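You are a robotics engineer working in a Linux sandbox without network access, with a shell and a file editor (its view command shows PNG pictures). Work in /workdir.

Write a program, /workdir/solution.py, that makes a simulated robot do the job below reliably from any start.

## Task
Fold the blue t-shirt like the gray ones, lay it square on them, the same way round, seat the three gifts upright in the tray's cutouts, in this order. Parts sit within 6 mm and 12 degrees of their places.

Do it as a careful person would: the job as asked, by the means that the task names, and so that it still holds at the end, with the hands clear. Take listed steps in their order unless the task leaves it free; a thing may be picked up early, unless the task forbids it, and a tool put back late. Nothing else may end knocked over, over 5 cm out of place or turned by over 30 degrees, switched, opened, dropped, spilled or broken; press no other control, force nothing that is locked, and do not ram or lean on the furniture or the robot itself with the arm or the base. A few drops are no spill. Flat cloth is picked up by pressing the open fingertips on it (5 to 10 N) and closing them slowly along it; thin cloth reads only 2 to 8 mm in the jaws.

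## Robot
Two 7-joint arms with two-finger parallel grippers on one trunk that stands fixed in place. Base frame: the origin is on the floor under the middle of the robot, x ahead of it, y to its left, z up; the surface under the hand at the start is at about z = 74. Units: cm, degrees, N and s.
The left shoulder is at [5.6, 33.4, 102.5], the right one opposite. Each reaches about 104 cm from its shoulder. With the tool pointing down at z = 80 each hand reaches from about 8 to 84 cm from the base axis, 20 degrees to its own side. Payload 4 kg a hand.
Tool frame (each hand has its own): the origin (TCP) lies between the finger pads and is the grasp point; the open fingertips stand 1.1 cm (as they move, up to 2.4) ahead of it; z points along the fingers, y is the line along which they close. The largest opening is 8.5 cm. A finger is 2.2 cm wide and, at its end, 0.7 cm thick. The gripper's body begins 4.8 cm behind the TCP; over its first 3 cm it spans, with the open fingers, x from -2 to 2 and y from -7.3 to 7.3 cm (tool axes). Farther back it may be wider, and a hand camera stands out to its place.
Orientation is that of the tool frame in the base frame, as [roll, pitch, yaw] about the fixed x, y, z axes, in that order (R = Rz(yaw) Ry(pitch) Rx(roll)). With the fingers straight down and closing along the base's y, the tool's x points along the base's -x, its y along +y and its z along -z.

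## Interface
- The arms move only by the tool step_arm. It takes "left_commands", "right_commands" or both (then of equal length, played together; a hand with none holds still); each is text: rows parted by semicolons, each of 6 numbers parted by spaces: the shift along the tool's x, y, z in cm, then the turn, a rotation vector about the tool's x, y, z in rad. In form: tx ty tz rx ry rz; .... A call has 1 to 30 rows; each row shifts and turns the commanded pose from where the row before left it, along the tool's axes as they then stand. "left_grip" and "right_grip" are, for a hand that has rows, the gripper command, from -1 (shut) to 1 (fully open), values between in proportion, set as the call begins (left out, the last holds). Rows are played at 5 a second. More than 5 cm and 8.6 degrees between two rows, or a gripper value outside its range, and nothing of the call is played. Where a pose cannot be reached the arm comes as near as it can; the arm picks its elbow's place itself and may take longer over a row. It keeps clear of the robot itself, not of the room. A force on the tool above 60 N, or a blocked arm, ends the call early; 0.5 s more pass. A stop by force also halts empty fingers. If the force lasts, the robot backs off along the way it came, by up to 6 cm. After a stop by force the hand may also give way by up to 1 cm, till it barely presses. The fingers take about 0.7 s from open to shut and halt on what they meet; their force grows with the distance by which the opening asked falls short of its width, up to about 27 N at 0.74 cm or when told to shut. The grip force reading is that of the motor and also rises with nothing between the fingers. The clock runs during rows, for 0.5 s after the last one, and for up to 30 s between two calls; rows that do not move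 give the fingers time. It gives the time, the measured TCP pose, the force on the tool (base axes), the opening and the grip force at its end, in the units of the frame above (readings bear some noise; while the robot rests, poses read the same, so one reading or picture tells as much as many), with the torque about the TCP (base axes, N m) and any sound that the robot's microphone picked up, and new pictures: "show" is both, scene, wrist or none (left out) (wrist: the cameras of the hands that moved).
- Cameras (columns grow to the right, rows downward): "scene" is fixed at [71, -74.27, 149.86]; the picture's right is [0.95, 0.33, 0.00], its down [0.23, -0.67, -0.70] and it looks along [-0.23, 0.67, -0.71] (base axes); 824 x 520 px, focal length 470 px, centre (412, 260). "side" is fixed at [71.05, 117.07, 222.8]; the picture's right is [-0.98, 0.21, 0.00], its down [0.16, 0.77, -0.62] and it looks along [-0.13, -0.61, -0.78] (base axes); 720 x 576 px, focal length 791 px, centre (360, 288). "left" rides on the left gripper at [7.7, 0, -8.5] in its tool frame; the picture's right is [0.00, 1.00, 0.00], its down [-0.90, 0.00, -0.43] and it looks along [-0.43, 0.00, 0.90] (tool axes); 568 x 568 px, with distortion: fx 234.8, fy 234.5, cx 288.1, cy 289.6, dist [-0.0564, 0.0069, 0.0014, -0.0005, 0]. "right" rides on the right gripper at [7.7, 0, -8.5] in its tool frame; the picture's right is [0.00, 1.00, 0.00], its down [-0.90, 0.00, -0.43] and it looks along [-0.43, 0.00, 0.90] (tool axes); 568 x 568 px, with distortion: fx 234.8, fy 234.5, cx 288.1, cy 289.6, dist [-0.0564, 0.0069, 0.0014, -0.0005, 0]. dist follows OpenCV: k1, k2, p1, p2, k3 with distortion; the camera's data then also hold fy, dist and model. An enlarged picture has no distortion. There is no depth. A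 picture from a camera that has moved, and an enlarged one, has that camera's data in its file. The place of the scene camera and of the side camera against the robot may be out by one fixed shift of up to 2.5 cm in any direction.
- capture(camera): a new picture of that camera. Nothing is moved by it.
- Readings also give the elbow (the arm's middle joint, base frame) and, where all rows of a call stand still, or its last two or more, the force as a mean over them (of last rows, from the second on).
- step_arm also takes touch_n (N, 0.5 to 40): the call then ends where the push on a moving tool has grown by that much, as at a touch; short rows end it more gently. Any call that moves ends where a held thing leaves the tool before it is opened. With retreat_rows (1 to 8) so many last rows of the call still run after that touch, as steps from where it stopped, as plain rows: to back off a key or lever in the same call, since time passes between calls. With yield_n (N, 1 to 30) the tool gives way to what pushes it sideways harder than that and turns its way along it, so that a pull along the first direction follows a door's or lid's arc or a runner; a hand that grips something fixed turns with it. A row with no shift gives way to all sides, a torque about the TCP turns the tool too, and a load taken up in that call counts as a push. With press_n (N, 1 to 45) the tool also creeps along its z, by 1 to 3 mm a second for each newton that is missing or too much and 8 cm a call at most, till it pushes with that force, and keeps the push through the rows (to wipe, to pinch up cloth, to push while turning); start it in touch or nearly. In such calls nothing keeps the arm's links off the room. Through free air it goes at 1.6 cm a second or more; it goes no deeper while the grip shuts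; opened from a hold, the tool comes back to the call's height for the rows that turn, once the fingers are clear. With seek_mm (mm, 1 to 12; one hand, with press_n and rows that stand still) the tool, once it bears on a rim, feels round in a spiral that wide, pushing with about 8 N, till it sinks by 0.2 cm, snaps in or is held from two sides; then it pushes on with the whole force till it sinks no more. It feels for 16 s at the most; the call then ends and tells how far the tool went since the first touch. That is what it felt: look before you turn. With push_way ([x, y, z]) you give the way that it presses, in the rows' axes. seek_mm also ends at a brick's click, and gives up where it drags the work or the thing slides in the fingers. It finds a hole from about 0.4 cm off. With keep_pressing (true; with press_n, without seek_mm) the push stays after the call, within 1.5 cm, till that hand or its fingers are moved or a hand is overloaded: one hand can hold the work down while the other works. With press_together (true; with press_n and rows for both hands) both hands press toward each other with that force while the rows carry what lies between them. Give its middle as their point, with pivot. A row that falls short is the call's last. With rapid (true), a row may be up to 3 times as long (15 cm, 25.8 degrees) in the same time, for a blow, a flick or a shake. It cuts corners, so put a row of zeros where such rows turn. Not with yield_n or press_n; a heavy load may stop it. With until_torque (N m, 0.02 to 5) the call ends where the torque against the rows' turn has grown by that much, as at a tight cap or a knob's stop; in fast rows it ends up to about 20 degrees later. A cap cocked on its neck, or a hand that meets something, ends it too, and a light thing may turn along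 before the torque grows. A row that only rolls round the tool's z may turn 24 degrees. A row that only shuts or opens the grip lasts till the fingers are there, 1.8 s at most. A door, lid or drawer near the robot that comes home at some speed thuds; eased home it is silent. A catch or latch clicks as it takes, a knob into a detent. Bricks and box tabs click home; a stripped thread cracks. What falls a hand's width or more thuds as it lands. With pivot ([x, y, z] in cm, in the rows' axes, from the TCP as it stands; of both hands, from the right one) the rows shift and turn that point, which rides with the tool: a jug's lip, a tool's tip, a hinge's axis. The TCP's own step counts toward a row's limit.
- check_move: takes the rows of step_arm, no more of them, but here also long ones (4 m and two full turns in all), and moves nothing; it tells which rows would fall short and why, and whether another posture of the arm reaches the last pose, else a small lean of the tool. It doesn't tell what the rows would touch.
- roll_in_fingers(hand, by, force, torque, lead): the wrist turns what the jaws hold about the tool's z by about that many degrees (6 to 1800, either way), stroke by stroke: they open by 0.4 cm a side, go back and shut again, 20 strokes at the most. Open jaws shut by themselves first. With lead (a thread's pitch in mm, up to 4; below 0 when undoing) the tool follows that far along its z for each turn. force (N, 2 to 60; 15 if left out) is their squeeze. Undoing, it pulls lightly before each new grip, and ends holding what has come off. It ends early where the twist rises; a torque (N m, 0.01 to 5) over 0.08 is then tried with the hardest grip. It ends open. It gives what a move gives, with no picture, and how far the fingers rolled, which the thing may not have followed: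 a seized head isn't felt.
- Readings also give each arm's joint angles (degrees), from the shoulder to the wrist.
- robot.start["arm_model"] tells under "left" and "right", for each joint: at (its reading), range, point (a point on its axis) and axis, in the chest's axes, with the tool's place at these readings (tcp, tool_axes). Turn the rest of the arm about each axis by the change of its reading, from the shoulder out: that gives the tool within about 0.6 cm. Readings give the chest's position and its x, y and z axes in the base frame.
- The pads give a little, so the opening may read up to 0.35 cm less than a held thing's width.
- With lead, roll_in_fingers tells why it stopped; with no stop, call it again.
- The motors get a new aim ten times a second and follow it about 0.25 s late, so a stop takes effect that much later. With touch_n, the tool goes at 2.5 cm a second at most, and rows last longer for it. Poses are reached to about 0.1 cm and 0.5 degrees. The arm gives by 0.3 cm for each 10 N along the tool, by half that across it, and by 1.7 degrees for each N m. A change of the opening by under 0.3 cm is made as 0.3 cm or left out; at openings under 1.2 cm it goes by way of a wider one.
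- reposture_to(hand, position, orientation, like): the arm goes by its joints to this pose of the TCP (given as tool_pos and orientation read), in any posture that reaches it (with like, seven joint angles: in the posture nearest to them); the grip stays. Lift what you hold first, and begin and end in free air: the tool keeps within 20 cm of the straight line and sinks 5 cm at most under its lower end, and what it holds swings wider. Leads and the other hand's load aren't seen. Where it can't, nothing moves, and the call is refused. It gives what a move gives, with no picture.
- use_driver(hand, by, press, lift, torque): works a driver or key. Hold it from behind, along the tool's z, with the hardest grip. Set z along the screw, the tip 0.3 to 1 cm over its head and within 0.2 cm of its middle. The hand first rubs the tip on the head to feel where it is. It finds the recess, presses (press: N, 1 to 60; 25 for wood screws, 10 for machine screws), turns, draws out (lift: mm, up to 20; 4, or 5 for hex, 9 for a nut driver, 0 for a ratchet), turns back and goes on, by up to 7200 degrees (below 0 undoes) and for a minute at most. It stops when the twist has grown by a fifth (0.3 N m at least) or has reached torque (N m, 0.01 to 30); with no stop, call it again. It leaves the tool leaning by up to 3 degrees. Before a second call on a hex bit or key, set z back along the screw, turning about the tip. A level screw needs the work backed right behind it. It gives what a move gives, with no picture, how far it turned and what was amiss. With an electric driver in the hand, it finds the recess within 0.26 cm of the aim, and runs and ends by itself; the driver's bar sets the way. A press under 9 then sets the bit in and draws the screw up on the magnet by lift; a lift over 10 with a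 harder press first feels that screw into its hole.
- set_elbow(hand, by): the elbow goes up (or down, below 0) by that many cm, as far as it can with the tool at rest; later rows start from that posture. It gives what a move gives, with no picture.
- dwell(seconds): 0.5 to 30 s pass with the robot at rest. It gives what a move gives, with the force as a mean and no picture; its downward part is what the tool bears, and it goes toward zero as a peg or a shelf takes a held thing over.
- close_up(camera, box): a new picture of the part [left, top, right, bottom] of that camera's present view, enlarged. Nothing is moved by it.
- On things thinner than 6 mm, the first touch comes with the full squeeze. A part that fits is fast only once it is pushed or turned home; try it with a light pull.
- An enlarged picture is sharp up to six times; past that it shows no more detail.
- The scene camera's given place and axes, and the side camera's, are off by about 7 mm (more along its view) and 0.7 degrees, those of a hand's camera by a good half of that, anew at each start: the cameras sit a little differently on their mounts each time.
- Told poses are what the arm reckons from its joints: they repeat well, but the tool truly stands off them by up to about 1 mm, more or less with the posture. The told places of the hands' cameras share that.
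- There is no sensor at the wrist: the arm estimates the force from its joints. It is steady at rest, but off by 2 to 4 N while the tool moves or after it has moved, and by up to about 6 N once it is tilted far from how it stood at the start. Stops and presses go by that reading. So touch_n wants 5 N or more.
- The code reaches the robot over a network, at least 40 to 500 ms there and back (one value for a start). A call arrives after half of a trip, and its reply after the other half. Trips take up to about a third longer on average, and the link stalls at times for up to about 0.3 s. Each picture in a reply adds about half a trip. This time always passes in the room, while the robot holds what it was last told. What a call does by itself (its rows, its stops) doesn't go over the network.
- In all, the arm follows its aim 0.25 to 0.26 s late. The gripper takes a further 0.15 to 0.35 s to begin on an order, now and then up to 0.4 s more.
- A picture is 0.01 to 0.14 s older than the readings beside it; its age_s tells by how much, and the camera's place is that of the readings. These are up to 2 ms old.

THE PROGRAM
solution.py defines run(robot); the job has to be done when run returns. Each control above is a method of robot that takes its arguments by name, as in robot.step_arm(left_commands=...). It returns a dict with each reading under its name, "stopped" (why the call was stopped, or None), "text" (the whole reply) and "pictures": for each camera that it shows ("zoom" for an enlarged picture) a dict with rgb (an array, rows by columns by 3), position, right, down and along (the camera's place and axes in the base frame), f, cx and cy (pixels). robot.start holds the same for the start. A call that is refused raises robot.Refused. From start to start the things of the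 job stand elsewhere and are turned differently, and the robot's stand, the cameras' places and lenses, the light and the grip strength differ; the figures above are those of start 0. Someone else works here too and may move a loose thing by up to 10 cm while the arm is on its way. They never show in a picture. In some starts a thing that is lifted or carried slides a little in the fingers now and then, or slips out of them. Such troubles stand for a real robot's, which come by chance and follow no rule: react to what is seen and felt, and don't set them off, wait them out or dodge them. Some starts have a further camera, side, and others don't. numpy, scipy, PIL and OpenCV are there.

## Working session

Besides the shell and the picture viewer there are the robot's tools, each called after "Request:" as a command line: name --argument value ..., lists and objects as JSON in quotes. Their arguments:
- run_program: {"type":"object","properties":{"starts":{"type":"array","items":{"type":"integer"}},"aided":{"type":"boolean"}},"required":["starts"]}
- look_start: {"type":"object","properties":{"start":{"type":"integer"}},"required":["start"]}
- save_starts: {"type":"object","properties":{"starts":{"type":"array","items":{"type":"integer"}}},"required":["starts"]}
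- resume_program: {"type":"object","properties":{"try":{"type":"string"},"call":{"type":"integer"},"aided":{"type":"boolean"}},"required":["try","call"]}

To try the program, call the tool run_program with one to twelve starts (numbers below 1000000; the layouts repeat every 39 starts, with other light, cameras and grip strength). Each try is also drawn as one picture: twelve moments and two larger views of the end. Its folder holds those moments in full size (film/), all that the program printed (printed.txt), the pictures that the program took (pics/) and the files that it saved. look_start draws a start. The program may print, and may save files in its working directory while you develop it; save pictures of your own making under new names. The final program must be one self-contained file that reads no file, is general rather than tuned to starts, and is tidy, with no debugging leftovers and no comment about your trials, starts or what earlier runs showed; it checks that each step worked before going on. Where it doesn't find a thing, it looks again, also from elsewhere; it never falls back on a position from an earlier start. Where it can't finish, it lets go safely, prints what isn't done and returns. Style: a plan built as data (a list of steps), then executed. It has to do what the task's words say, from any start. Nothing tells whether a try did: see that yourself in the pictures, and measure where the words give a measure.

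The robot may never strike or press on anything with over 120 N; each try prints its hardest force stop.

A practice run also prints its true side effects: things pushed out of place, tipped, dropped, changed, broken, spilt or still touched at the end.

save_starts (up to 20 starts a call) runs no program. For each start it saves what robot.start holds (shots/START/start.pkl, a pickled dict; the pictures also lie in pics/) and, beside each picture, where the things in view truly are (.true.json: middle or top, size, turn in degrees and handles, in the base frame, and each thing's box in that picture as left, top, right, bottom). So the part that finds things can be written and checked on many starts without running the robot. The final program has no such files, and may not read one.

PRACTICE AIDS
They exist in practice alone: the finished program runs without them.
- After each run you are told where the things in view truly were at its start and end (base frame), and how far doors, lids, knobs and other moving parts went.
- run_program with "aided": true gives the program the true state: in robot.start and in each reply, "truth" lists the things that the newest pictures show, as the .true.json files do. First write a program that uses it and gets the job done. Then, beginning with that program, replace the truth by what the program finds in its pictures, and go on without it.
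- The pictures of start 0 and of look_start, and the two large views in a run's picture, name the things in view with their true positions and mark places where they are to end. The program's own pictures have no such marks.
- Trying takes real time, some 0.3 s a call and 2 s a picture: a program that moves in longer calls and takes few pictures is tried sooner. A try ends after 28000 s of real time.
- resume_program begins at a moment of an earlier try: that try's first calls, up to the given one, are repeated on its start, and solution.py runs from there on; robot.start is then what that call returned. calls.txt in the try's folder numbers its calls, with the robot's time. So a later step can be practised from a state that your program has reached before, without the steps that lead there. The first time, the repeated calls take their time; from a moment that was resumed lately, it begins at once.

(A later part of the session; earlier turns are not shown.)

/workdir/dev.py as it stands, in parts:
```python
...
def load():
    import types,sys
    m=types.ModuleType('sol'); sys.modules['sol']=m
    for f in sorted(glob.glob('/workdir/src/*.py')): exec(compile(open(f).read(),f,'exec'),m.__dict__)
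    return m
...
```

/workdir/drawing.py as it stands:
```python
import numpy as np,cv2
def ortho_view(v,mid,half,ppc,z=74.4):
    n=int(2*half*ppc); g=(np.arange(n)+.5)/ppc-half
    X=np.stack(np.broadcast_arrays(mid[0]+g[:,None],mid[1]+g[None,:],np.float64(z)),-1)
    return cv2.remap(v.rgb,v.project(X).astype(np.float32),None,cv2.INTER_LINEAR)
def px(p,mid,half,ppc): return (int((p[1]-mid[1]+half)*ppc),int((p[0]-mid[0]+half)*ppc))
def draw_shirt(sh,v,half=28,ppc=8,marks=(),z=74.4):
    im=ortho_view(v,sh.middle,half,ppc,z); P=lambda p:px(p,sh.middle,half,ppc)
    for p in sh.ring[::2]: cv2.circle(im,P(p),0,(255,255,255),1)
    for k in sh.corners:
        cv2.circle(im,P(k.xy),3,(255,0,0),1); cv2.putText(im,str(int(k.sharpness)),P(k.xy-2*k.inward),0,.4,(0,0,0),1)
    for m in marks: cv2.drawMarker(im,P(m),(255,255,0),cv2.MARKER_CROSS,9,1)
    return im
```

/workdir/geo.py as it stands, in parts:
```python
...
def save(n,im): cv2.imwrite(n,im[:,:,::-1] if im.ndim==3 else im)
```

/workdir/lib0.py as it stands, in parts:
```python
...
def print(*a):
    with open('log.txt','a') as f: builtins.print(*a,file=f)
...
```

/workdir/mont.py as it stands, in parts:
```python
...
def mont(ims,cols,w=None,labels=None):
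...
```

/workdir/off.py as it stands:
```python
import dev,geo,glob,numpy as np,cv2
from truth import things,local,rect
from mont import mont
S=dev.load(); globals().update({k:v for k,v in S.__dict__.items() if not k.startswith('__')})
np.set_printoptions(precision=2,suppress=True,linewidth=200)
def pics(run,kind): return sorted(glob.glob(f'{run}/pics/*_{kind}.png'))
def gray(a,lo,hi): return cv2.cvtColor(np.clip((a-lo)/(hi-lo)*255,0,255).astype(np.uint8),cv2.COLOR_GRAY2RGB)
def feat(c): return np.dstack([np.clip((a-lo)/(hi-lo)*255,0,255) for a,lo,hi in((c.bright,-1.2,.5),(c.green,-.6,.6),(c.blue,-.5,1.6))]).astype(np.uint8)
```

```bash
cd /workdir; cat src/f_job.py src/i_plan.py; cat exp.py; ls runs/018_start3525 | head -80 | tr '\n' ' '
```

```text
# ---------------------------------------------------------------- the job's state

LOOK_HEIGHT = 116.0
SIGHT_DISTANCE = 23.0       # from the same distance straight above, a camera errs by the same shift everywhere


def other(hand):
    return HANDS[1 - HANDS.index(hand)]


class Job:
    """The robot's parts and what is known of the table."""

    def __init__(self, robot):
        self.arms = Arms(robot)
        self.eyes = Eyes(self.arms)
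        self.cloth = Cloth(self.arms)
        self.tray = self.pile = self.room = self.work = self.relay = self.shirt = self.shirt_frame = None
        self.gifts = all_gifts()
        self.shirt_xy, self.shirt_length, self.spreads = None, SHIRT_LENGTH, 0

    def put_hands(self, places, **options):
        """Takes the empty hands to places high above the table, and unwinds the arms there if need be."""
        arms = self.arms
        routes = arms.routes({hand: [(np.array(place, float), 0.0)] for hand, place in places.items()})
        stopped = arms.move(routes, **options)
        for hand in places:
            if stopped or arms.twisted(hand):
                arms.reposture(hand, routes[hand][-1])

    def park(self, hands=HANDS):
        places = {hand: [40, 48 * SIDE[hand], 108] for hand in hands}
        if any(dist(self.arms.aim[hand].p, place) > 3 for hand, place in places.items()):
            self.put_hands(places)

    def reach(self, hand, pose):
        """Takes one empty hand to a pose above the things on the table, with the other hand out of the way."""
        self.park([other(hand)])
        route = self.arms.routes({hand: [(pose.p, pose.yaw)]})[hand][:-1] + [pose] * 2
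        if self.arms.move({hand: route}) or self.arms.twisted(hand):
            self.arms.reposture(hand, pose)

    def sight(self, hand, point, swing=0.0):
        """A close view with the hand's camera straight above the point."""
        heading = outward(hand, point)
        poses = [Pose(point + [0, 0, SIGHT_DISTANCE], heading + swing, lean * way(heading)) for lean in range(0, 31, 3)]
        poses = [pose.shifted(-pose.R @ CAMERA_PLACE) for pose in poses]
        poses = [pose for pose in poses if within_reach(hand, pose)]
        if not poses:
            raise OutOfReach("a place is out of the camera's reach")
        self.reach(hand, poses[0])
        return self.eyes.zoom(hand, [point + at(8 * way(angle), 0) for angle in range(0, 360, 30)])

    def hover(self, xy, z=LOOK_HEIGHT, hand=None):
        """Brings a camera above the place and the other hand out of the way; returns the camera's hand."""
        hand = hand or ("left" if xy[1] > 0 else "right")
        aside = SIDE[other(hand)] * max(SIDE[other(hand)] * xy[1] + 38, 20)
        self.put_hands({hand: [min(xy[0] - 6, 58), xy[1], z], other(hand): [42, aside, 108]})
        return hand

    def overviews(self, attempt=0):
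        """Both cameras' views of the whole table; each further attempt looks from elsewhere."""
        x, y = ((48, 30), (42, 20), (54, 40))[attempt % 3]
        self.put_hands({hand: [x, y * SIDE[hand], LOOK_HEIGHT] for hand in HANDS})
        return [self.eyes.view(hand) for hand in HANDS]

    def find_tray(self):
        """Finds the tray on the whole table; returns the views that show it."""
        for attempt in range(3):
            with suppress(NotInView):
                views = self.overviews(attempt)
                self.tray = find_tray(views)
                return views
        raise Trouble("the tray is nowhere to be seen")

    def look_at_shirt(self, z=TABLE + 0.4):
        """The shirt from straight above; where it is not wholly in view, it is looked for on the whole table."""
        for attempt in range(3):
            try:
                view = self.eyes.zoom_on(self.hover(self.shirt_xy), self.shirt_xy, 30)
                shirt = Shirt([view], z)
                centred = dist(shirt.middle, self.shirt_xy) < 12
                self.shirt_xy = shirt.middle
                if (shirt.whole and centred) or attempt == 2:
                    self.shirt = shirt
                    self.room.update(view)
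                    return shirt
            except NotInView:
                self.shirt_xy = Shirt(self.overviews(attempt), z).middle
        raise Trouble("the blue shirt is not in view")


def survey(job):
    """Finds the tray, the shirt and a free place to fold it."""
    for hand in sorted(HANDS, key=lambda hand: -abs(job.arms.aim[hand].p[1])):
        job.arms.reposture(hand, Pose([48, 30 * SIDE[hand], LOOK_HEIGHT]))
    views = job.find_tray()
    job.room = Room(views, job.tray)
    for gift in job.gifts.values():
        with suppress(NotInView):
            find_gift(views, gift, job.tray)
            job.room.add(gift.outline())
    job.work = job.room.place_for(shirt_outline(spacing=1.0))
    job.shirt_xy = Shirt(views).middle


def calibrate(job, hand):
    """Finds how far the hand's camera sits off its told place, from two opposite views of a gift or of the pile."""
    marks = [at(gift.frame.origin, TABLE + gift.height + 0.5) for gift in job.gifts.values() if gift.frame]
    point = min(marks + [at(job.tray.to_base(PILE_MIDDLE), PILE_TOP)], key=lambda mark: dist(mark[:2], (45, 33 * SIDE[hand])))
    layers, axes = [], []
    for swing, half in ((-90, 7.0), (90, 4.5)):
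        chart = Chart([job.sight(hand, point, swing)], point[2], point[:2] - half, point[:2] + half, 20)
        layers.append(np.dstack([chart.bright, chart.blue, chart.green]))
        axes.append(job.arms.pose(hand).R[:2, :2])
    _, likeness, _, cell = cv2.minMaxLoc(cv2.matchTemplate(*layers, cv2.TM_CCOEFF_NORMED))
    shift = np.linalg.solve(axes[0] - axes[1], 2.5 - np.array(cell[::-1]) / 20)
    if likeness < 0.7 or np.linalg.norm(shift) > 1.2:
        raise Trouble("the two views do not match")
    job.eyes.shift[hand] += at(shift, 0) @ CAMERA_AXES
# ---------------------------------------------------------------- the plan

@dataclass
class Step:
    """Each action checks its own outcome; after trouble the plan goes back to the step `redo`, or tries this one again."""
    name: str
    action: Callable
    args: tuple = ()
    redo: str = ""
    tries: int = 4


SURVEY, SPREAD = "look over the table", "spread the shirt out face down"
PLAN = [
    Step(SURVEY, survey),
    Step("calibrate the left camera", calibrate, ("left",), SURVEY),
    Step("calibrate the right camera", calibrate, ("right",), SURVEY),
    Step(SPREAD, spread_shirt, tries=2),
    Step("fold the shirt's right side in", fold_side, ("right",), SPREAD),
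    Step("fold the shirt's left side in", fold_side, ("left",), SPREAD),
    Step("check the shirt's width", check_strip, (), SPREAD),
    Step("fold the shirt's hem up", fold_hem_up, (), SPREAD),
    Step("lay the shirt on the pile", stack_shirt, (), SPREAD),
    Step("pat the shirt smooth", smooth_shirt),
    Step("check that the shirt lies square", check_stack, (), SPREAD),
    Step("find the gifts", locate_gifts),
    Step("bring the tin", bring_gift, ("tin",), tries=6),
    Step("seat the tin", seat_gift, ("tin",), "bring the tin", 6),
    Step("bring the purse", bring_gift, ("purse",), tries=6),
    Step("seat the purse", seat_gift, ("purse",), "bring the purse", 6),
    Step("bring the brush", bring_gift, ("brush",), tries=6),
    Step("stand the brush up", stand_brush_up, (), "bring the brush"),
    Step("seat the brush", seat_gift, ("brush",), "bring the brush", 6),
    Step("take the hands away", Job.park),
]


def empty_hands(job):
    """Puts down whatever the hands hold, lets go and lifts them clear."""
    arms = job.arms
    for hand in HANDS:
        if arms.width(hand) > 2.0 and arms.reading[hand + "_gripper_force"] > 8:
            start = arms.aim[hand]
            arms.move({hand: start.raised(TABLE + 0.5 - start.point(PINCH_AHEAD)[2])}, step=0.4, touch_n=6)
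            let_go(job, hand, arms.width(hand))
    put_shirt_down(job)


def run(robot):
    job = Job(robot)
    names, failures, index = [step.name for step in PLAN], Counter(), 0
    while index < len(PLAN):
        step = PLAN[index]
        try:
            step.action(job, *step.args)
            index += 1
        except (Trouble, robot.Refused) as trouble:
            print(f"{step.name}: {trouble}")
            with suppress(Trouble, robot.Refused):
                empty_hands(job)
            failures[step.name] += 1
            if failures[step.name] >= step.tries:
                with suppress(Trouble, robot.Refused):
                    job.park()
                print("Not done: " + "; ".join(names[index:]))
                return
            index = names.index(step.redo or step.name)
    print("The shirt lies folded on the pile and the three gifts are seated.")
import dev,time,os,numpy as np,geo,traceback
from dev import log
S=dev.load()
def both(*a): log(*a); print(*a)
S.print=both
import hooks; hooks.install(S)
JOBS=[]; hooks.plan_hooks(S,JOBS)
def pats(job):
    pile=job.pile
    def show(tag): log('== '+tag); job.look_at_shirt(S.PILE_TOP+1.2); hooks.truth(job)
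    def spots(u,v): return {h:S.Spot(pile.to_base([u,v*S.SIDE[h]]),pile.angle+180,care=.35) for h in S.HANDS}
    job.park(['left']); job.cloth.pat({'right':S.Spot(pile.to_base([-9,0]),pile.angle+90,care=.35)},S.PILE_TOP+.7); show('pat middle')
    job.cloth.pat(spots(1,5.5),S.PILE_TOP+1.0); show('pat chest'); job.peek(r=17)
def hang_pictures():
    carry=S.Line.carry
    def g(self,points,*a,**k):
        carry(self,points,*a,**k)
        if hooks.TAG[0]=='stack_shirt':
            JOBS[0].peek(S.at(JOBS[0].pile.origin,90),26)
            for h in S.HANDS: hooks.N[0]+=1; geo.save(f'look{hooks.N[0]:02d}_hang.png',self.cloth.arms.picture(h)['rgb'])
    S.Line.carry=g
def run(robot):
    s=int(os.getcwd().split('start')[1]); t0=time.time(); cut=[x.name for x in S.PLAN].index('find the gifts')
    if 1000<=s<2000:
        S.PLAN[:]=S.PLAN[:3]+S.PLAN[cut:]
        init=S.Room.__init__
        def room_init(self,views,tray):
            init(self,views,tray); self.add(S.Shirt(views).ring)
        S.Room.__init__=room_init
    if 3000<=s<4000: S.PLAN[:]=S.PLAN[:cut]
    if 3000<=s<4000: hooks.LOOSE[0]=2.0; hang_pictures()
    if 3500<=s<3600: hooks.FORCE[0]=1
    try:
        S.run(robot)
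        if 3000<=s<3500: pats(JOBS[0])
    except Exception: both('EXC',traceback.format_exc())
    if s<3000 or s>=4000: JOBS[0].peek()
    log('wall',time.time()-t0)
calls.txt film film.png log.txt look01_spread_shirt.png look02_fetch.png look03_shake_out.png look04_shake_out.png look05_lay_flat.png look06_fold_side.png look07_fold_side.png look08_fold_side.png look09_fold_hem_up.png look10_peek.png look11_hang.png look12_hang.png look13_check_stack.png look14_peek.png look15_spread_shirt.png look16_fetch.png look17_fetch.png look18_shake_out.png look19_put_shirt_down.png look20_shake_out.png look21_shake_out.png look22_lay_flat.png look23_lay_sideways.png look24_lay_flat.png look25_fold_side.png look26_fold_side.png look27_fold_side.png look28_fold_hem_up.png look29_peek.png look30_hang.png look31_hang.png look32_check_stack.png look33_peek.png pics printed.txt solution.py 
```

```bash
cd /workdir; cat > m18.py <<'E'
import glob,sys,cv2
from mont import mont
from PIL import Image
import numpy as np
ims=[];lab=[]
for r in sorted(glob.glob(sys.argv[1])):
    fs=sorted(glob.glob(r+'/look*_check_stack.png'))
    for f in fs:
        n=int(f.split('look')[-1][:2])
        ims.append(f);lab.append(r[-4:]+' '+str(n))
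        p=glob.glob(r+f'/look{n+1:02d}_peek.png')
        if p: ims.append(p[0]);lab.append('peek')
print(len(ims))
m=mont([np.array(Image.open(f).convert('RGB')) for f in ims],4,450,lab)
Image.fromarray(m).save('/tmp/m.png') if m is not None else None
E
cat mont.py; cat hooks.py; python3 m18.py 'runs/018*'
```

```text
import sys,cv2,numpy as np
def mont(ims,cols,w=None,labels=None):
    if w: ims=[cv2.resize(i,(w,int(i.shape[0]*w/i.shape[1])),interpolation=cv2.INTER_AREA) for i in ims]
    H=max(i.shape[0] for i in ims);W=max(i.shape[1] for i in ims)
    rows=(len(ims)+cols-1)//cols
    o=np.zeros((rows*H,cols*W,3),np.uint8)
    for k,i in enumerate(ims):
        if i.ndim==2: i=cv2.cvtColor(i,cv2.COLOR_GRAY2BGR)
        r,c=divmod(k,cols); o[r*H:r*H+i.shape[0],c*W:c*W+i.shape[1]]=i
        if labels is not None:
            cv2.putText(o,str(labels[k]),(c*W+4,r*H+16),0,0.5,(0,0,0),3);cv2.putText(o,str(labels[k]),(c*W+4,r*H+16),0,0.5,(0,255,255),1)
    return o
if __name__=='__main__':
    out,cols,w=sys.argv[1],int(sys.argv[2]),int(sys.argv[3])
    fs=sys.argv[4:]
    cv2.imwrite(out,mont([cv2.imread(f) for f in fs],cols,w,[f.replace('/pics','').replace('.png','')[-22:] for f in fs]))
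"""dev hooks: logs and pictures around the solution's functions"""
import numpy as np,geo,cv2
from dev import log
from drawing import draw_shirt
FORCE=[0]; LOOSE=[0]; N=[0]; TAG=['heap']
def install(S):
    def watch(name):
        f=getattr(S,name)
        def g(*a,**k):
            log('>>',name,*[x for x in a if isinstance(x,str)]); TAG[0]=name; return f(*a,**k)
        setattr(S,name,g)
    for n in 'lay_flat lay_sideways shake_out fetch put_shirt_down fold_side fold_hem_up stack_shirt'.split(): watch(n)
    gift_hooks(S)
    init=S.Shirt.__init__
    def shirt_init(self,views,z=74.4):
        init(self,views,z)
        if len(views)==1:
            N[0]+=1; geo.save(f'look{N[0]:02d}_{TAG[0]}.png',draw_shirt(self,views[0],28,8,z=z))
            log('LOOK',N[0],TAG[0],f'area {self.area:.0f} print {self.print_area:.0f} whole {self.whole} hems {len(self.hems())}',self.middle.round(1))
    S.Shirt.__init__=shirt_init
    ex=S.expect
    def expect(job,what,m,w,allowed):
        d=np.subtract(m,w); log('EXPECT',what,'off',np.round(d,1).ravel().tolist() if d.size<9 else f'{d.min():.1f}..{d.max():.1f}','allowed',allowed)
        ex(job,what,m,w,allowed+LOOSE[0])
    S.expect=expect
    def peek(job,mid=None,r=22):
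        p=job.arms.robot.start['pictures']['scene']; v=S.View(p,np.ones(3))
        mid=S.at(job.tray.origin,86) if mid is None else mid
        c=v.project(np.array(mid,float)); h=r*p['f']/np.linalg.norm(mid-v.position)
        box=[max(c[0]-h,0),max(c[1]-h,0),min(c[0]+h,p['rgb'].shape[1]),min(c[1]+h,p['rgb'].shape[0])]
        try: im=job.arms.close_up('scene',box)['rgb']
        except Exception as e: log('peek failed',e); return
        N[0]+=1; geo.save(f'look{N[0]:02d}_peek.png',cv2.resize(im,(448,448),interpolation=cv2.INTER_AREA))
    S.Job.peek=peek

def gift_hooks(S):
    def tile(view,mid,z,pts,tag):
        p=dict(rgb=view.rgb,position=view.position,right=view.axes[:,0],down=view.axes[:,1],along=view.axes[:,2],f=view.focal[0],fy=view.focal[1],cx=view.centre[0],cy=view.centre[1])
        im=geo.ortho(p,z,mid[0]-6,mid[0]+6,mid[1]-6,mid[1]+6,20).copy()
        for q in pts: cv2.circle(im,tuple(int(x) for x in((q-mid+6)*20)[::-1]),0,(0,255,255),1)
        N[0]+=1; geo.save(f'gift{N[0]:02d}_{tag}.png',im)
    mg=S.measure_gift
    def measure_gift(view,g):
        m=g.frame.origin
        try: mg(view,g)
        except S.Trouble: tile(view,m,74+g.height,[],g.name+'X'); log('GIFT',g.name,'not seen at',m.round(1)); raise
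        tile(view,m,74+g.height,g.outline(),g.name); log('GIFT',g.name,g.frame.origin.round(2),round(g.frame.angle,1),g.upright)
    S.measure_gift=measure_gift
    mc=S.measure_cutout
    def measure_cutout(view,place):
        try: f=mc(view,place); l,w=7,3
        except S.Trouble: tile(view,place.origin,75.55,[],'cutX'); log('CUT not seen'); raise
        tile(view,place.origin,75.55,f.to_base(S.along_ring(S.rectangle(l,w),.3)),'cut'); log('CUT',f.origin.round(2),round(f.angle,1)); return f
    S.measure_cutout=measure_cutout
    ht=S.height_of_top
    def height_of_top(*a):
        r=ht(*a); log('TOP',round(r,2)); return r
    S.height_of_top=height_of_top
    wi=S.within_insert
    def within_insert(view,gift):
        chart = S.Chart([view], S.INSERT_TOP, gift.frame.origin - 7, gift.frame.origin + 7, 6)
        ring = gift.frame.to_base(S.along_ring(S.rectangle(gift.length + 1.6, gift.width + 1.6), 0.3))
        log('RING',np.percentile(chart.sample(chart.blue, ring),[10,25,40,75]).round(2)); return wi(view,gift)
    S.within_insert=within_insert
def truth(job):
    T=job.arms.robot.truth
    for n in('blue t-shirt','folded gray t-shirt'):
        if n in T: log('TRUTH',{k:v for k,v in T[n].items() if k!='box'})
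def plan_hooks(S,jobs):
    for st in S.PLAN:
        def wrapped(job,*a,st=st,f=st.action):
            jobs[:]=[job]; log('==',st.name); TAG[0]=f.__name__
            try: f(job,*a)
            finally:
                if f.__name__=='check_stack': job.peek(r=17); truth(job)
            if f.__name__=='check_stack' and FORCE[0]: FORCE[0]=0; raise S.Trouble('forced')
            if f.__name__=='calibrate': log('SHIFT',job.eyes.shift)
            if f.__name__=='survey': log('work',job.work,'tray',job.tray)
            if f.__name__=='locate_gifts': log('relay',job.relay)
        wrapped.__name__=st.action.__name__; st.action=wrapped
28
```

View /tmp/m.png

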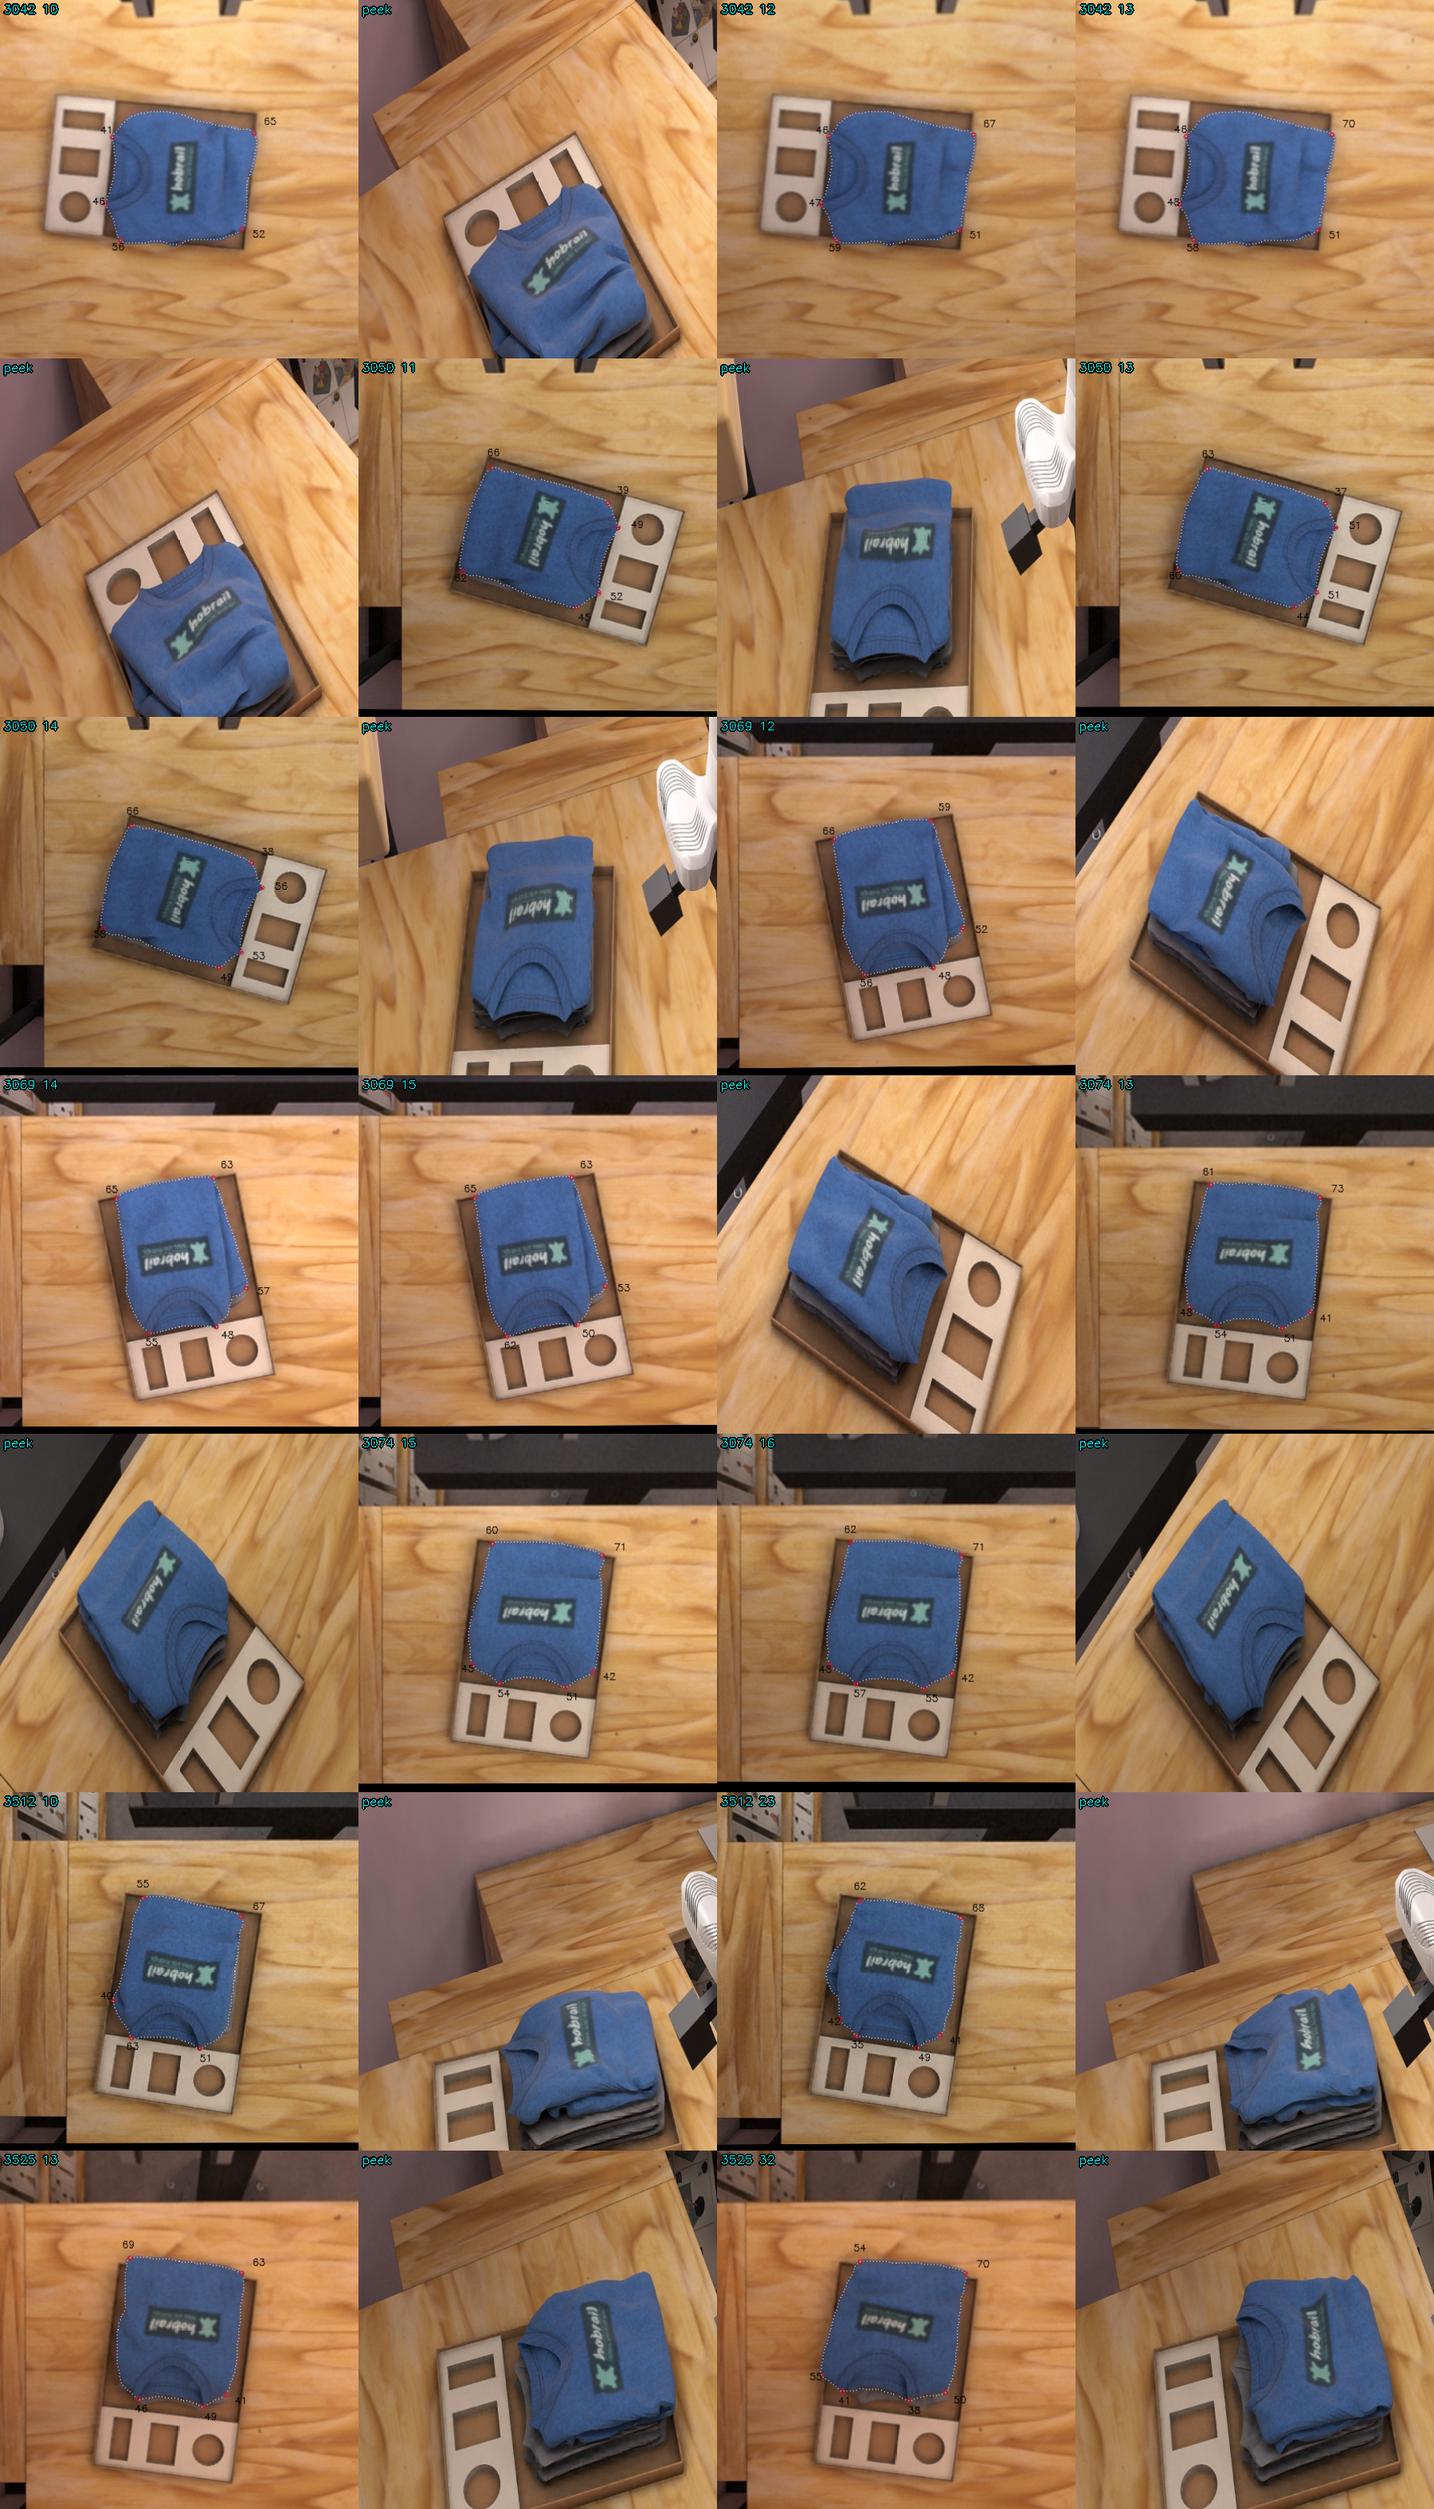

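```bash
cd /workdir; cat fin.py; grep -h TRUTH runs/018_start3074/log.txt | head -2; python3 - <<'E'
import json,glob
t=json.load(open(glob.glob('/workdir/shots/0/pics/*scene.true.json')[0]))
for x in (t if isinstance(t,list) else t.get('things',t)): print(x)
E
```

```text
"""final shirt outline in the true pile frame"""
import re,sys
from off import *
from scipy.spatial.transform import Rotation as Rot
def final(r,which=-1):
    txt=open(r+'/log.txt').read(); s=int(r.split('start')[1]); T=things(s)['folded gray t-shirt']
    pile=Frame(np.array(T['centre'][:2]),T['yaw']+90)
    sec=[x for x in re.split(r'^== ',txt,flags=re.M) if x.startswith('square')][which]
    lay=[x for x in re.split(r'^== ',txt,flags=re.M) if x.startswith('lay the shirt')][which]
    pic=re.findall(r"close_up .*'camera': '(left|right)'.* pic (\S+)",sec)[-1]
    w=wood_colour(geo.load(r+'/pics/'+re.search(r"capture .*'"+pic[0]+r"'.* pic (\S+)",txt)[1]))
    sh=np.array(re.findall("'"+pic[0]+r"': array\(\[(.*?)\]\)",txt)[-1].split(','),float)
    v=View(geo.load(r+'/pics/'+pic[1]),w,sh); shirt=Shirt([v],79.8); uv=pile.to_local(shirt.ring)
    tips=[]
    for h in 'lr':
        m=[m for m in re.finditer(r'^    '+h+r' \[(.*?)\] \[(.*?)\] F\[.*?\] w(\S+)/',lay,re.M) if float(m[3])<1.5][-1]
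        tips.append(pile.to_local((np.array(m[1].split(','),float)+2.4*Rot.from_euler('xyz',np.array(m[2].split(','),float),degrees=True).as_matrix()[:,2])[:2]))
    p2=re.findall(r"close_up .*'camera': '(left|right)'.* pic (\S+)",lay)[0]
    v2=View(geo.load(r+'/pics/'+p2[1]),w,sh); tr=things(s)['gift tray']; fp=find_pile(v2,Frame(np.array(tr['centre'][:2]),tr['yaw']+90))
    return v,shirt,pile,uv,np.array(tips),pile.to_local(fp.origin)
def draw(v,pile,uv,tips,ppc=12):
    g=(np.arange(32*ppc)+.5)/ppc-16; U,V=np.meshgrid(-g,-g,indexing='ij'); xy=pile.to_base(np.stack([U,V],-1))
    im=cv2.remap(v.rgb,v.project(np.concatenate([xy,np.full((*U.shape,1),79.8)],-1)).astype(np.float32),None,cv2.INTER_LINEAR)
    P=lambda q:(int((16-q[1])*ppc),int((16-q[0])*ppc))
    cv2.rectangle(im,P((11.45,9.45)),P((-11.45,-9.45)),(255,255,0),1)
    for t in tips: cv2.drawMarker(im,P(t),(255,0,0),cv2.MARKER_CROSS,9,1)
    return im[:,:,::-1]
if __name__=='__main__':
    ims=[];lab=[]
    for r in sorted(glob.glob(sys.argv[1])):
      n=len(re.findall('^== square',open(r+'/log.txt').read(),re.M))
      for k in range(n):
        v,shirt,pile,uv,tips,fp=final(r,k); u,w=uv.T
        side=(u>-9)&(u<6); back=(np.abs(w)<6.5)&(u<0)
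        print(r[-4:],f'u {u.min():.1f}({np.median(u[back]):.1f})..{u.max():.1f}  v {w.min():.1f}({np.median(w[side&(w<0)]):.1f})..{w.max():.1f}({np.median(w[side&(w>0)]):.1f}) area {shirt.area:.0f} tips',tips.ravel().round(1),'pile err',fp.round(1))
        ims.append(draw(v,pile,uv,tips)); lab.append(r[-4:])
    cv2.imwrite('v/a.png',mont(ims,min(len(ims),4 if len(ims)>6 else 3),384,lab))
TRUTH {'name': 'blue t-shirt', 'centre': [39.9, -24.2, 80.0], 'corners': [[30.5, -31.9, 80.1], [49.3, -35.1, 78.6], [50.8, -16.6, 79.3], [32.0, -14.4, 79.8]], 'top_z': 82.7, 'own_corners': [[48.3, -21.3, 78.9], [47.5, -32.6, 78.7], [43.1, -22.8, 80.7], [40.6, -21.9, 79.0]], 'lies_open': 0.28, 'neck': [51.2, -25.4, 78.7]}
TRUTH {'name': 'folded gray t-shirt', 'centre': [41.7, -24.9, 77.5], 'size': [18.9, 22.9, 2.1], 'yaw': -97.0, 'tilt': 0, 'foot_top_z': [76.5, 78.6]}
{'name': 'blue t-shirt', 'centre': [52.3, 5.9, 77.2], 'corners': [[42.2, 11.1, 74.4], [57.1, -5.8, 74.8], [62.1, 1.5, 74.2], [45.2, 15.9, 74.4]], 'top_z': 85.1, 'own_corners': [[44.4, 5.5, 74.1], [51.6, 6.4, 74.1], [57.2, -3.9, 74.1], [46.8, 13.6, 74.1]], 'lies_open': 0.21, 'neck': [60.7, 3.7, 74.5], 'box': [404, 191, 484, 273]}
{'name': 'gift tray', 'centre': [63.9, -24.9, 74.9], 'size': [24.0, 35.0, 1.8], 'yaw': 174.0, 'tilt': 0, 'foot_top_z': [74.0, 75.8], 'box': [357, 269, 545, 468]}
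{'name': 'soap tin', 'centre': [59.6, 48.1, 76.5], 'size': [5.2, 5.2, 2.6], 'yaw': -96.0, 'tilt': 0, 'foot_top_z': [75.2, 77.8], 'box': [500, 134, 520, 149]}
{'name': 'coin purse', 'centre': [60.2, 31.4, 76.3], 'size': [4.6, 6.6, 2.2], 'yaw': -107.0, 'tilt': 0, 'foot_top_z': [75.2, 77.4], 'box': [486, 165, 515, 186]}
{'name': 'suede brush', 'centre': [59.9, 41.1, 76.5], 'size': [3.0, 7.0, 2.7], 'yaw': 105.0, 'tilt': 0, 'foot_top_z': [75.2, 77.9], 'box': [493, 148, 520, 162]}
{'name': 'gift board', 'centre': [55.4, 39.7, 74.6], 'size': [19.0, 19.0, 1.2], 'yaw': -89.0, 'tilt': 0, 'foot_top_z': [74.0, 75.2], 'box': [448, 137, 527, 188]}
{'name': 'folded gray t-shirt', 'centre': [64.4, -19.5, 77.5], 'size': [18.9, 22.9, 2.1], 'yaw': 175.0, 'tilt': 0, 'foot_top_z': [76.5, 78.6], 'box': [406, 273, 524, 380]}
{'name': 'folded gray t-shirt', 'centre': [63.9, -20.1, 75.4], 'size': [18.9, 22.9, 2.1], 'yaw': 174.0, 'tilt': 0, 'foot_top_z': [74.2, 76.6], 'box': [406, 306, 524, 387]}
```

```bash
cd /workdir; cat src/d_shirt.py src/e_cloth.py
```

```text
# ---------------------------------------------------------------- seeing the shirt

SHIRT_LENGTH, SHIRT_WIDTH = 43.0, 31.2
SHIRT_BLUE = 1.05           # only the shirt is bluer than this
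SHIRT_HALF = np.array([(1.0, 0), (0, 4.7), (4, 12.9), (6, 16.9), (11, 23.2), (17.8, 19.4), (18.3, 15.6), (43, 15.6)])


def shirt_outline(length=SHIRT_LENGTH, spacing=0.1):
    """The flat shirt's outline, u running from the collar to the hem."""
    return np.minimum(along_ring(np.vstack([SHIRT_HALF, SHIRT_HALF[:0:-1] * [1, -1]]), spacing), [length, np.inf])


@dataclass(eq=False)
class Corner:
    xy: np.ndarray
    inward: np.ndarray
    sharpness: float        # how far the outline turns here
    index: int

    def inside(self, depth):
        return self.xy + depth * self.inward


class Shirt:
    """The blue shirt as it lies, seen from above."""

    def __init__(self, views, z=TABLE + 0.4):
        self.chart = chart = Chart(views, z, *SURVEYED, 4)
        core = chart.opened(chart.blue > SHIRT_BLUE, 0.7)
        near = cv2.dilate(core.astype(np.uint8), chart.disc(1.2)) > 0
        patches = chart.patches(chart.closed(near & (chart.blue > 0.7), 0.7), 60)
        if not patches:
            raise NotInView("the blue shirt is not in view")
        self.mask = ndimage.binary_fill_holes(patches[0])
        self.area = chart.area(self.mask)
        self.middle = chart.xy[self.mask].mean(0)
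        self.whole = not (ndimage.binary_dilation(self.mask, iterations=2) & ~chart.seen).any()
        self.ring = chart.outline(self.mask)
        self.corners = self._corners()
        greener = chart.green > np.median(chart.green[self.mask]) + 0.1
        self.print_area = chart.area(chart.opened(greener & ndimage.binary_erosion(self.mask, iterations=3), 0.7))

    def _corners(self, reach=9):
        behind = self.ring - np.roll(self.ring, reach, axis=0)
        ahead = np.roll(self.ring, -reach, axis=0) - self.ring
        turning = np.degrees(np.arctan2(behind[:, 0] * ahead[:, 1] - behind[:, 1] * ahead[:, 0],
                                        (behind * ahead).sum(1)))
        turning = ndimage.gaussian_filter1d(turning, 1.0, mode="wrap")
        peaks = (turning == ndimage.maximum_filter1d(turning, 2 * reach + 1, mode="wrap")) & (turning > 35)
        return [Corner(self.ring[k], unit(unit(ahead[k]) - unit(behind[k])), turning[k], k)
                for k in np.flatnonzero(peaks)]

    def edge(self, start, end):
        """The outline from one corner on to another."""
        return np.roll(self.ring, -start.index, axis=0)[:(end.index - start.index) % len(self.ring) + 1]

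    def hems(self):
        """Pairs of corners with a straight edge of the hem's length between them and the flanks beside, best first."""
        found = []
        for a, b in permutations(self.corners, 2):
            length = dist(a.xy, b.xy)
            frame = Frame((a.xy + b.xy) / 2, bearing(b.xy - a.xy) + 90)
            bow = np.abs(frame.to_local(self.edge(a, b))[:, 0]).max()
            flanks = frame.to_local(self.ring[[a.index - 36, (b.index + 36) % len(self.ring)]])[:, 0].min()
            if abs(length - SHIRT_WIDTH) < 4.5 and bow < 2.5 and flanks > 6.3:
                found.append((bow + 0.4 * abs(length - SHIRT_WIDTH) - 0.5 * flanks, a, b, frame))
        return [entry[1:] for entry in sorted(found, key=lambda entry: entry[0])]

    def fit(self, start, length):
        """The frame near `start` in which the flat shirt's body matches best, and how far off the worst twentieth is."""
        tree = cKDTree(shirt_outline(length))
        u, v = start.to_local(self.ring).T
        body = self.ring[(u > 21) | (np.abs(v) < 11)]

        def framed(x):
            return Frame(start.origin + x[:2], start.angle + x[2])

        def misses(x):
            return tree.query(framed(x).to_local(body))[0]

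        best = optimize.minimize(lambda x: np.log1p((misses(x) / 0.7) ** 2).mean(), np.zeros(3), method="Nelder-Mead",
                                 options={"initial_simplex": np.vstack([np.zeros(3), np.diag([1.5, 1.5, 4.0])]),
                                          "xatol": 0.03, "fatol": 1e-3}).x
        return framed(best), float(np.percentile(misses(best), 95))

    def flat(self, allowed):
        """The frame from the collar's middle to the hem's, and the length, if the shirt lies spread out; else None."""
        for _, _, hem in self.hems():
            length = hem.to_local(self.ring)[:, 0].max()
            frame, _ = self.fit(Frame(hem.to_base([length, 0]), wrap(hem.angle + 180)), length)
            frame, miss = self.fit(frame, length)
            u, v = frame.to_local(self.ring).T
            shoulders = min(v[u < 16].max(), -v[u < 16].min())
            if length > SHIRT_LENGTH - 4 and miss < allowed and shoulders > SHIRT_WIDTH / 2 - 0.5:
                neck = frame.to_base([0, self.neck(frame)])
                return Frame(neck, bearing(frame.to_base([length, 0]) - neck)), length
        return None

    def neck(self, frame):
        """How far the notch between the collar's two points lies to the left of the frame's axis."""
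        u, v = frame.to_local(self.ring).T
        middles = np.arange(-4.0, 4.05, 0.1)
        tops = [np.where(np.abs(v - middles[:, None] - aside) < 0.3, u, 6.0).min(1) for aside in (-4.9, -2, 2, 4.9)]
        return float(middles[ndimage.gaussian_filter1d([-1, 1, 1, -1] @ np.array(tops), 3).argmax()])

    def sides(self, frame, start, end):
        """Where the outline lies to the right and to the left, at each cm from start to end along the frame."""
        u, v = frame.to_local(self.ring).T
        near = np.abs(u - np.arange(start, end)[:, None]) < 0.5
        return np.where(near, v, SHIRT_WIDTH).min(1), np.where(near, v, -SHIRT_WIDTH).max(1)

    def squared(self, frame, start, end):
        """The frame at the collar that runs midway between the sides from start to end, the length and the width."""
        right, left = self.sides(frame, start, end)
        slope, offset = np.polyfit(np.arange(start, end), (left + right) / 2, 1)
        axis = Frame(frame.to_base([0, offset]), frame.angle + bearing([1, slope]))
        u, v = axis.to_local(self.ring).T
        far = np.median(u[(u > u.mean()) & (np.abs(v) <= np.percentile(np.abs(v), 30))])
        return Frame(axis.to_base([u.min(), 0]), axis.angle), far - u.min(), float(np.median(left - right))
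# ---------------------------------------------------------------- handling cloth

PINCH_AHEAD = 2.4           # pinched cloth sits this far ahead of the TCP
HELD_WIDTH = 0.06           # shut jaws read less than this when they are empty


@dataclass
class Spot:
    """A place to pinch: the jaws should close along the direction `across`, the more strictly the higher `care`."""
    xy: np.ndarray
    across: float
    care: float = 0.1
    scoop: float = 0.0      # the fingers lean this far towards `across`, so that the outer one reaches the table


def pinch_offers(hand, spot, z, turn):
    """Poses with the fingertips at height z beside the spot, from which the hand can still turn by `turn`."""
    heading, offers = outward(hand, spot.xy), []
    for swing in range(-180, 180, 15):
        yaw = heading + wrap(spot.across + 90 + swing - heading)
        if abs(yaw - heading) <= MOST_YAW:
            strain = max(abs(yaw - heading), abs(yaw + turn - heading))
            scoop = spot.scoop * (way(spot.across) @ way(yaw + 90)) * way(yaw + 90)
            for lean in (-20, -10, 0, 6, 12, 18, 24, 30, 36, 42):
                cost = spot.care * abs(wrap(swing, 180)) + 0.6 * abs(lean) + 0.03 * strain + max(strain - 110, 0) / 3
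                tips = at(spot.xy, z + 1.1 * math.sin(math.radians(abs(lean))))
                offers.append((cost, Pose(tips, yaw, lean * way(yaw) + scoop, PINCH_AHEAD)))
    return offers


class Cloth:
    """Pinches cloth, carries it by its pinched points and lets it go."""

    def __init__(self, arms):
        self.arms = arms

    def tip(self, hand):
        return self.arms.aim[hand].point(PINCH_AHEAD)

    def plan_pinch(self, choices, z=TABLE + 0.1, turn=0.0):
        """The best poses for one of the choices, each of which gives some hands a spot."""
        plans = []
        for spots in choices:
            offers = {hand: pinch_offers(hand, spots[hand], z, turn) if hand in spots else [(0.0, self.arms.aim[hand])]
                      for hand in HANDS}
            try:
                poses, cost = cheapest(offers)
            except OutOfReach:
                continue
            plans.append((cost, {hand: poses[hand] for hand in spots}))
        if not plans:
            raise OutOfReach("the cloth is out of reach")
        return min(plans, key=lambda plan: plan[0])[1]

    def _approach(self, poses, opening, hover):
        routes = self.arms.routes({hand: [(pose.raised(hover).p, pose.yaw)] for hand, pose in poses.items()})
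        self.arms.go({hand: routes[hand][:-1] + [pose.raised(hover), pose.raised(3.0)]
                      for hand, pose in poses.items()}, {hand: opening for hand in poses})

    def pinch(self, poses, middle, opening=3.0, hover=5.0, thickness=HELD_WIDTH):
        """Pinches with each hand; one that gets less than that thickness tries again nearer to the cloth's middle."""
        arms = self.arms
        self._approach(poses, opening, hover)
        self._press_and_shut(poses)
        thin = [hand for hand in poses if arms.width(hand) < thickness]
        if thin:
            again = {hand: poses[hand].shifted(at(0.8 * unit(middle - poses[hand].p[:2]), -0.2)) for hand in thin}
            arms.grip({hand: opening + 1.0 for hand in thin})
            arms.go({hand: [arms.aim[hand].raised(2.5), again[hand].raised(2.5)] for hand in thin})
            self._press_and_shut(again)
        self.check(poses)

    def _press_and_shut(self, poses):
        arms = self.arms
        if arms.move(poses, step=0.5, touch_n=15):
            for hand in poses:
                if arms.force(hand)[2] < 8:
                    arms.move({hand: poses[hand]}, step=0.5, touch_n=8)
        arms.grip({hand: 0.0 for hand in poses})

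    def check(self, hands):
        for hand in hands:
            if self.arms.width(hand) < HELD_WIDTH:
                raise Trouble(f"the {hand} hand holds no cloth")

    def carry(self, paths, step=4.0, keep_lean=False):
        """Moves the pinched points along paths[hand], a list of (point, yaw)."""
        self.arms.go(self.arms.routes(paths, PINCH_AHEAD, keep_lean), step=step)
        self.check(paths)

    def release(self, hands, opening=3.5):
        """Opens the jaws and goes straight up, so that cloth which clings to a finger falls back in its place."""
        arms = self.arms
        arms.grip({hand: opening for hand in hands})
        starts = {hand: arms.aim[hand] for hand in hands}
        rise = arms.routes({hand: [(at(start.p, max(start.p[2] + 6, TABLE + 26)), start.yaw)]
                            for hand, start in starts.items()}, keep_lean=True)
        arms.move({hand: [start.raised(2.0), start.raised(4.5)] + rise[hand] for hand, start in starts.items()})

    def pat(self, spots, z):
        """Presses the cloth down with the fingertips."""
        poses = self.plan_pinch([spots], z)
        self._approach(poses, 2.5, 8.0)
        self.arms.move(poses, step=0.5, touch_n=9)
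        self.release(poses, 2.5)

    def fold(self, goals, height):
        """Takes each pinched point in an arc to goals[hand], and lets go."""
        paths = {}
        for hand, goal in goals.items():
            start = at(self.tip(hand)[:2], TABLE + 0.6)
            rise = height * dist(start[:2], goal[:2]) / 2
            paths[hand] = [(start + (goal - start) * (1 - way(angle)[0]) / 2 + [0, 0, rise * way(angle)[1]],
                            self.arms.aim[hand].yaw) for angle in np.linspace(0, 180, 8)[1:]]
        self.carry(paths, step=3.0, keep_lean=True)
        self.release(goals)


class Line:
    """The line between both hands' pinches; its heading has the left hand on the left."""

    def __init__(self, cloth):
        self.cloth = cloth
        self._measure()

    def _measure(self):
        left, right = (self.cloth.tip(hand) for hand in HANDS)
        self.middle, self.half = (left + right) / 2, dist(left[:2], right[:2]) / 2
        self.heading = wrap(bearing(left - right) - 90)
        self.yaws = {hand: self.cloth.arms.aim[hand].yaw - self.heading for hand in HANDS}

    def _paths(self, legs):
        paths = {hand: [] for hand in HANDS}
        for middle, heading, half in legs:
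            pieces = max(1, math.ceil(abs(heading - self.heading) / 25))
            for share in np.arange(1, pieces + 1) / pieces:
                place, angle, reach = (a + share * (b - a) for a, b in
                                       ((self.middle, middle), (self.heading, heading), (self.half, half)))
                for hand in HANDS:
                    paths[hand].append((place + at(SIDE[hand] * reach * way(angle + 90), 0), self.yaws[hand] + angle))
            self.middle, self.heading, self.half = middle, heading, half
        return paths

    def carry(self, points, heading=None, half=None, step=4.0):
        """Takes the middle along the points; a new heading or length is taken up in the last leg."""
        last = (points[-1], self.heading if heading is None else heading, self.half if half is None else half)
        self.cloth.carry(self._paths([(point, self.heading, self.half) for point in points[:-1]] + [last]), step)

    def stretch(self, most):
        """Parts the hands till the cloth is taut, and eases it a little."""
        arms = self.cloth.arms
        arms.move(arms.routes(self._paths([(self.middle, self.heading, most / 2)]), PINCH_AHEAD, keep_lean=True),
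                  step=0.5, touch_n=6)
        self._measure()
        self.cloth.check(HANDS)
        self.half -= 0.7
```

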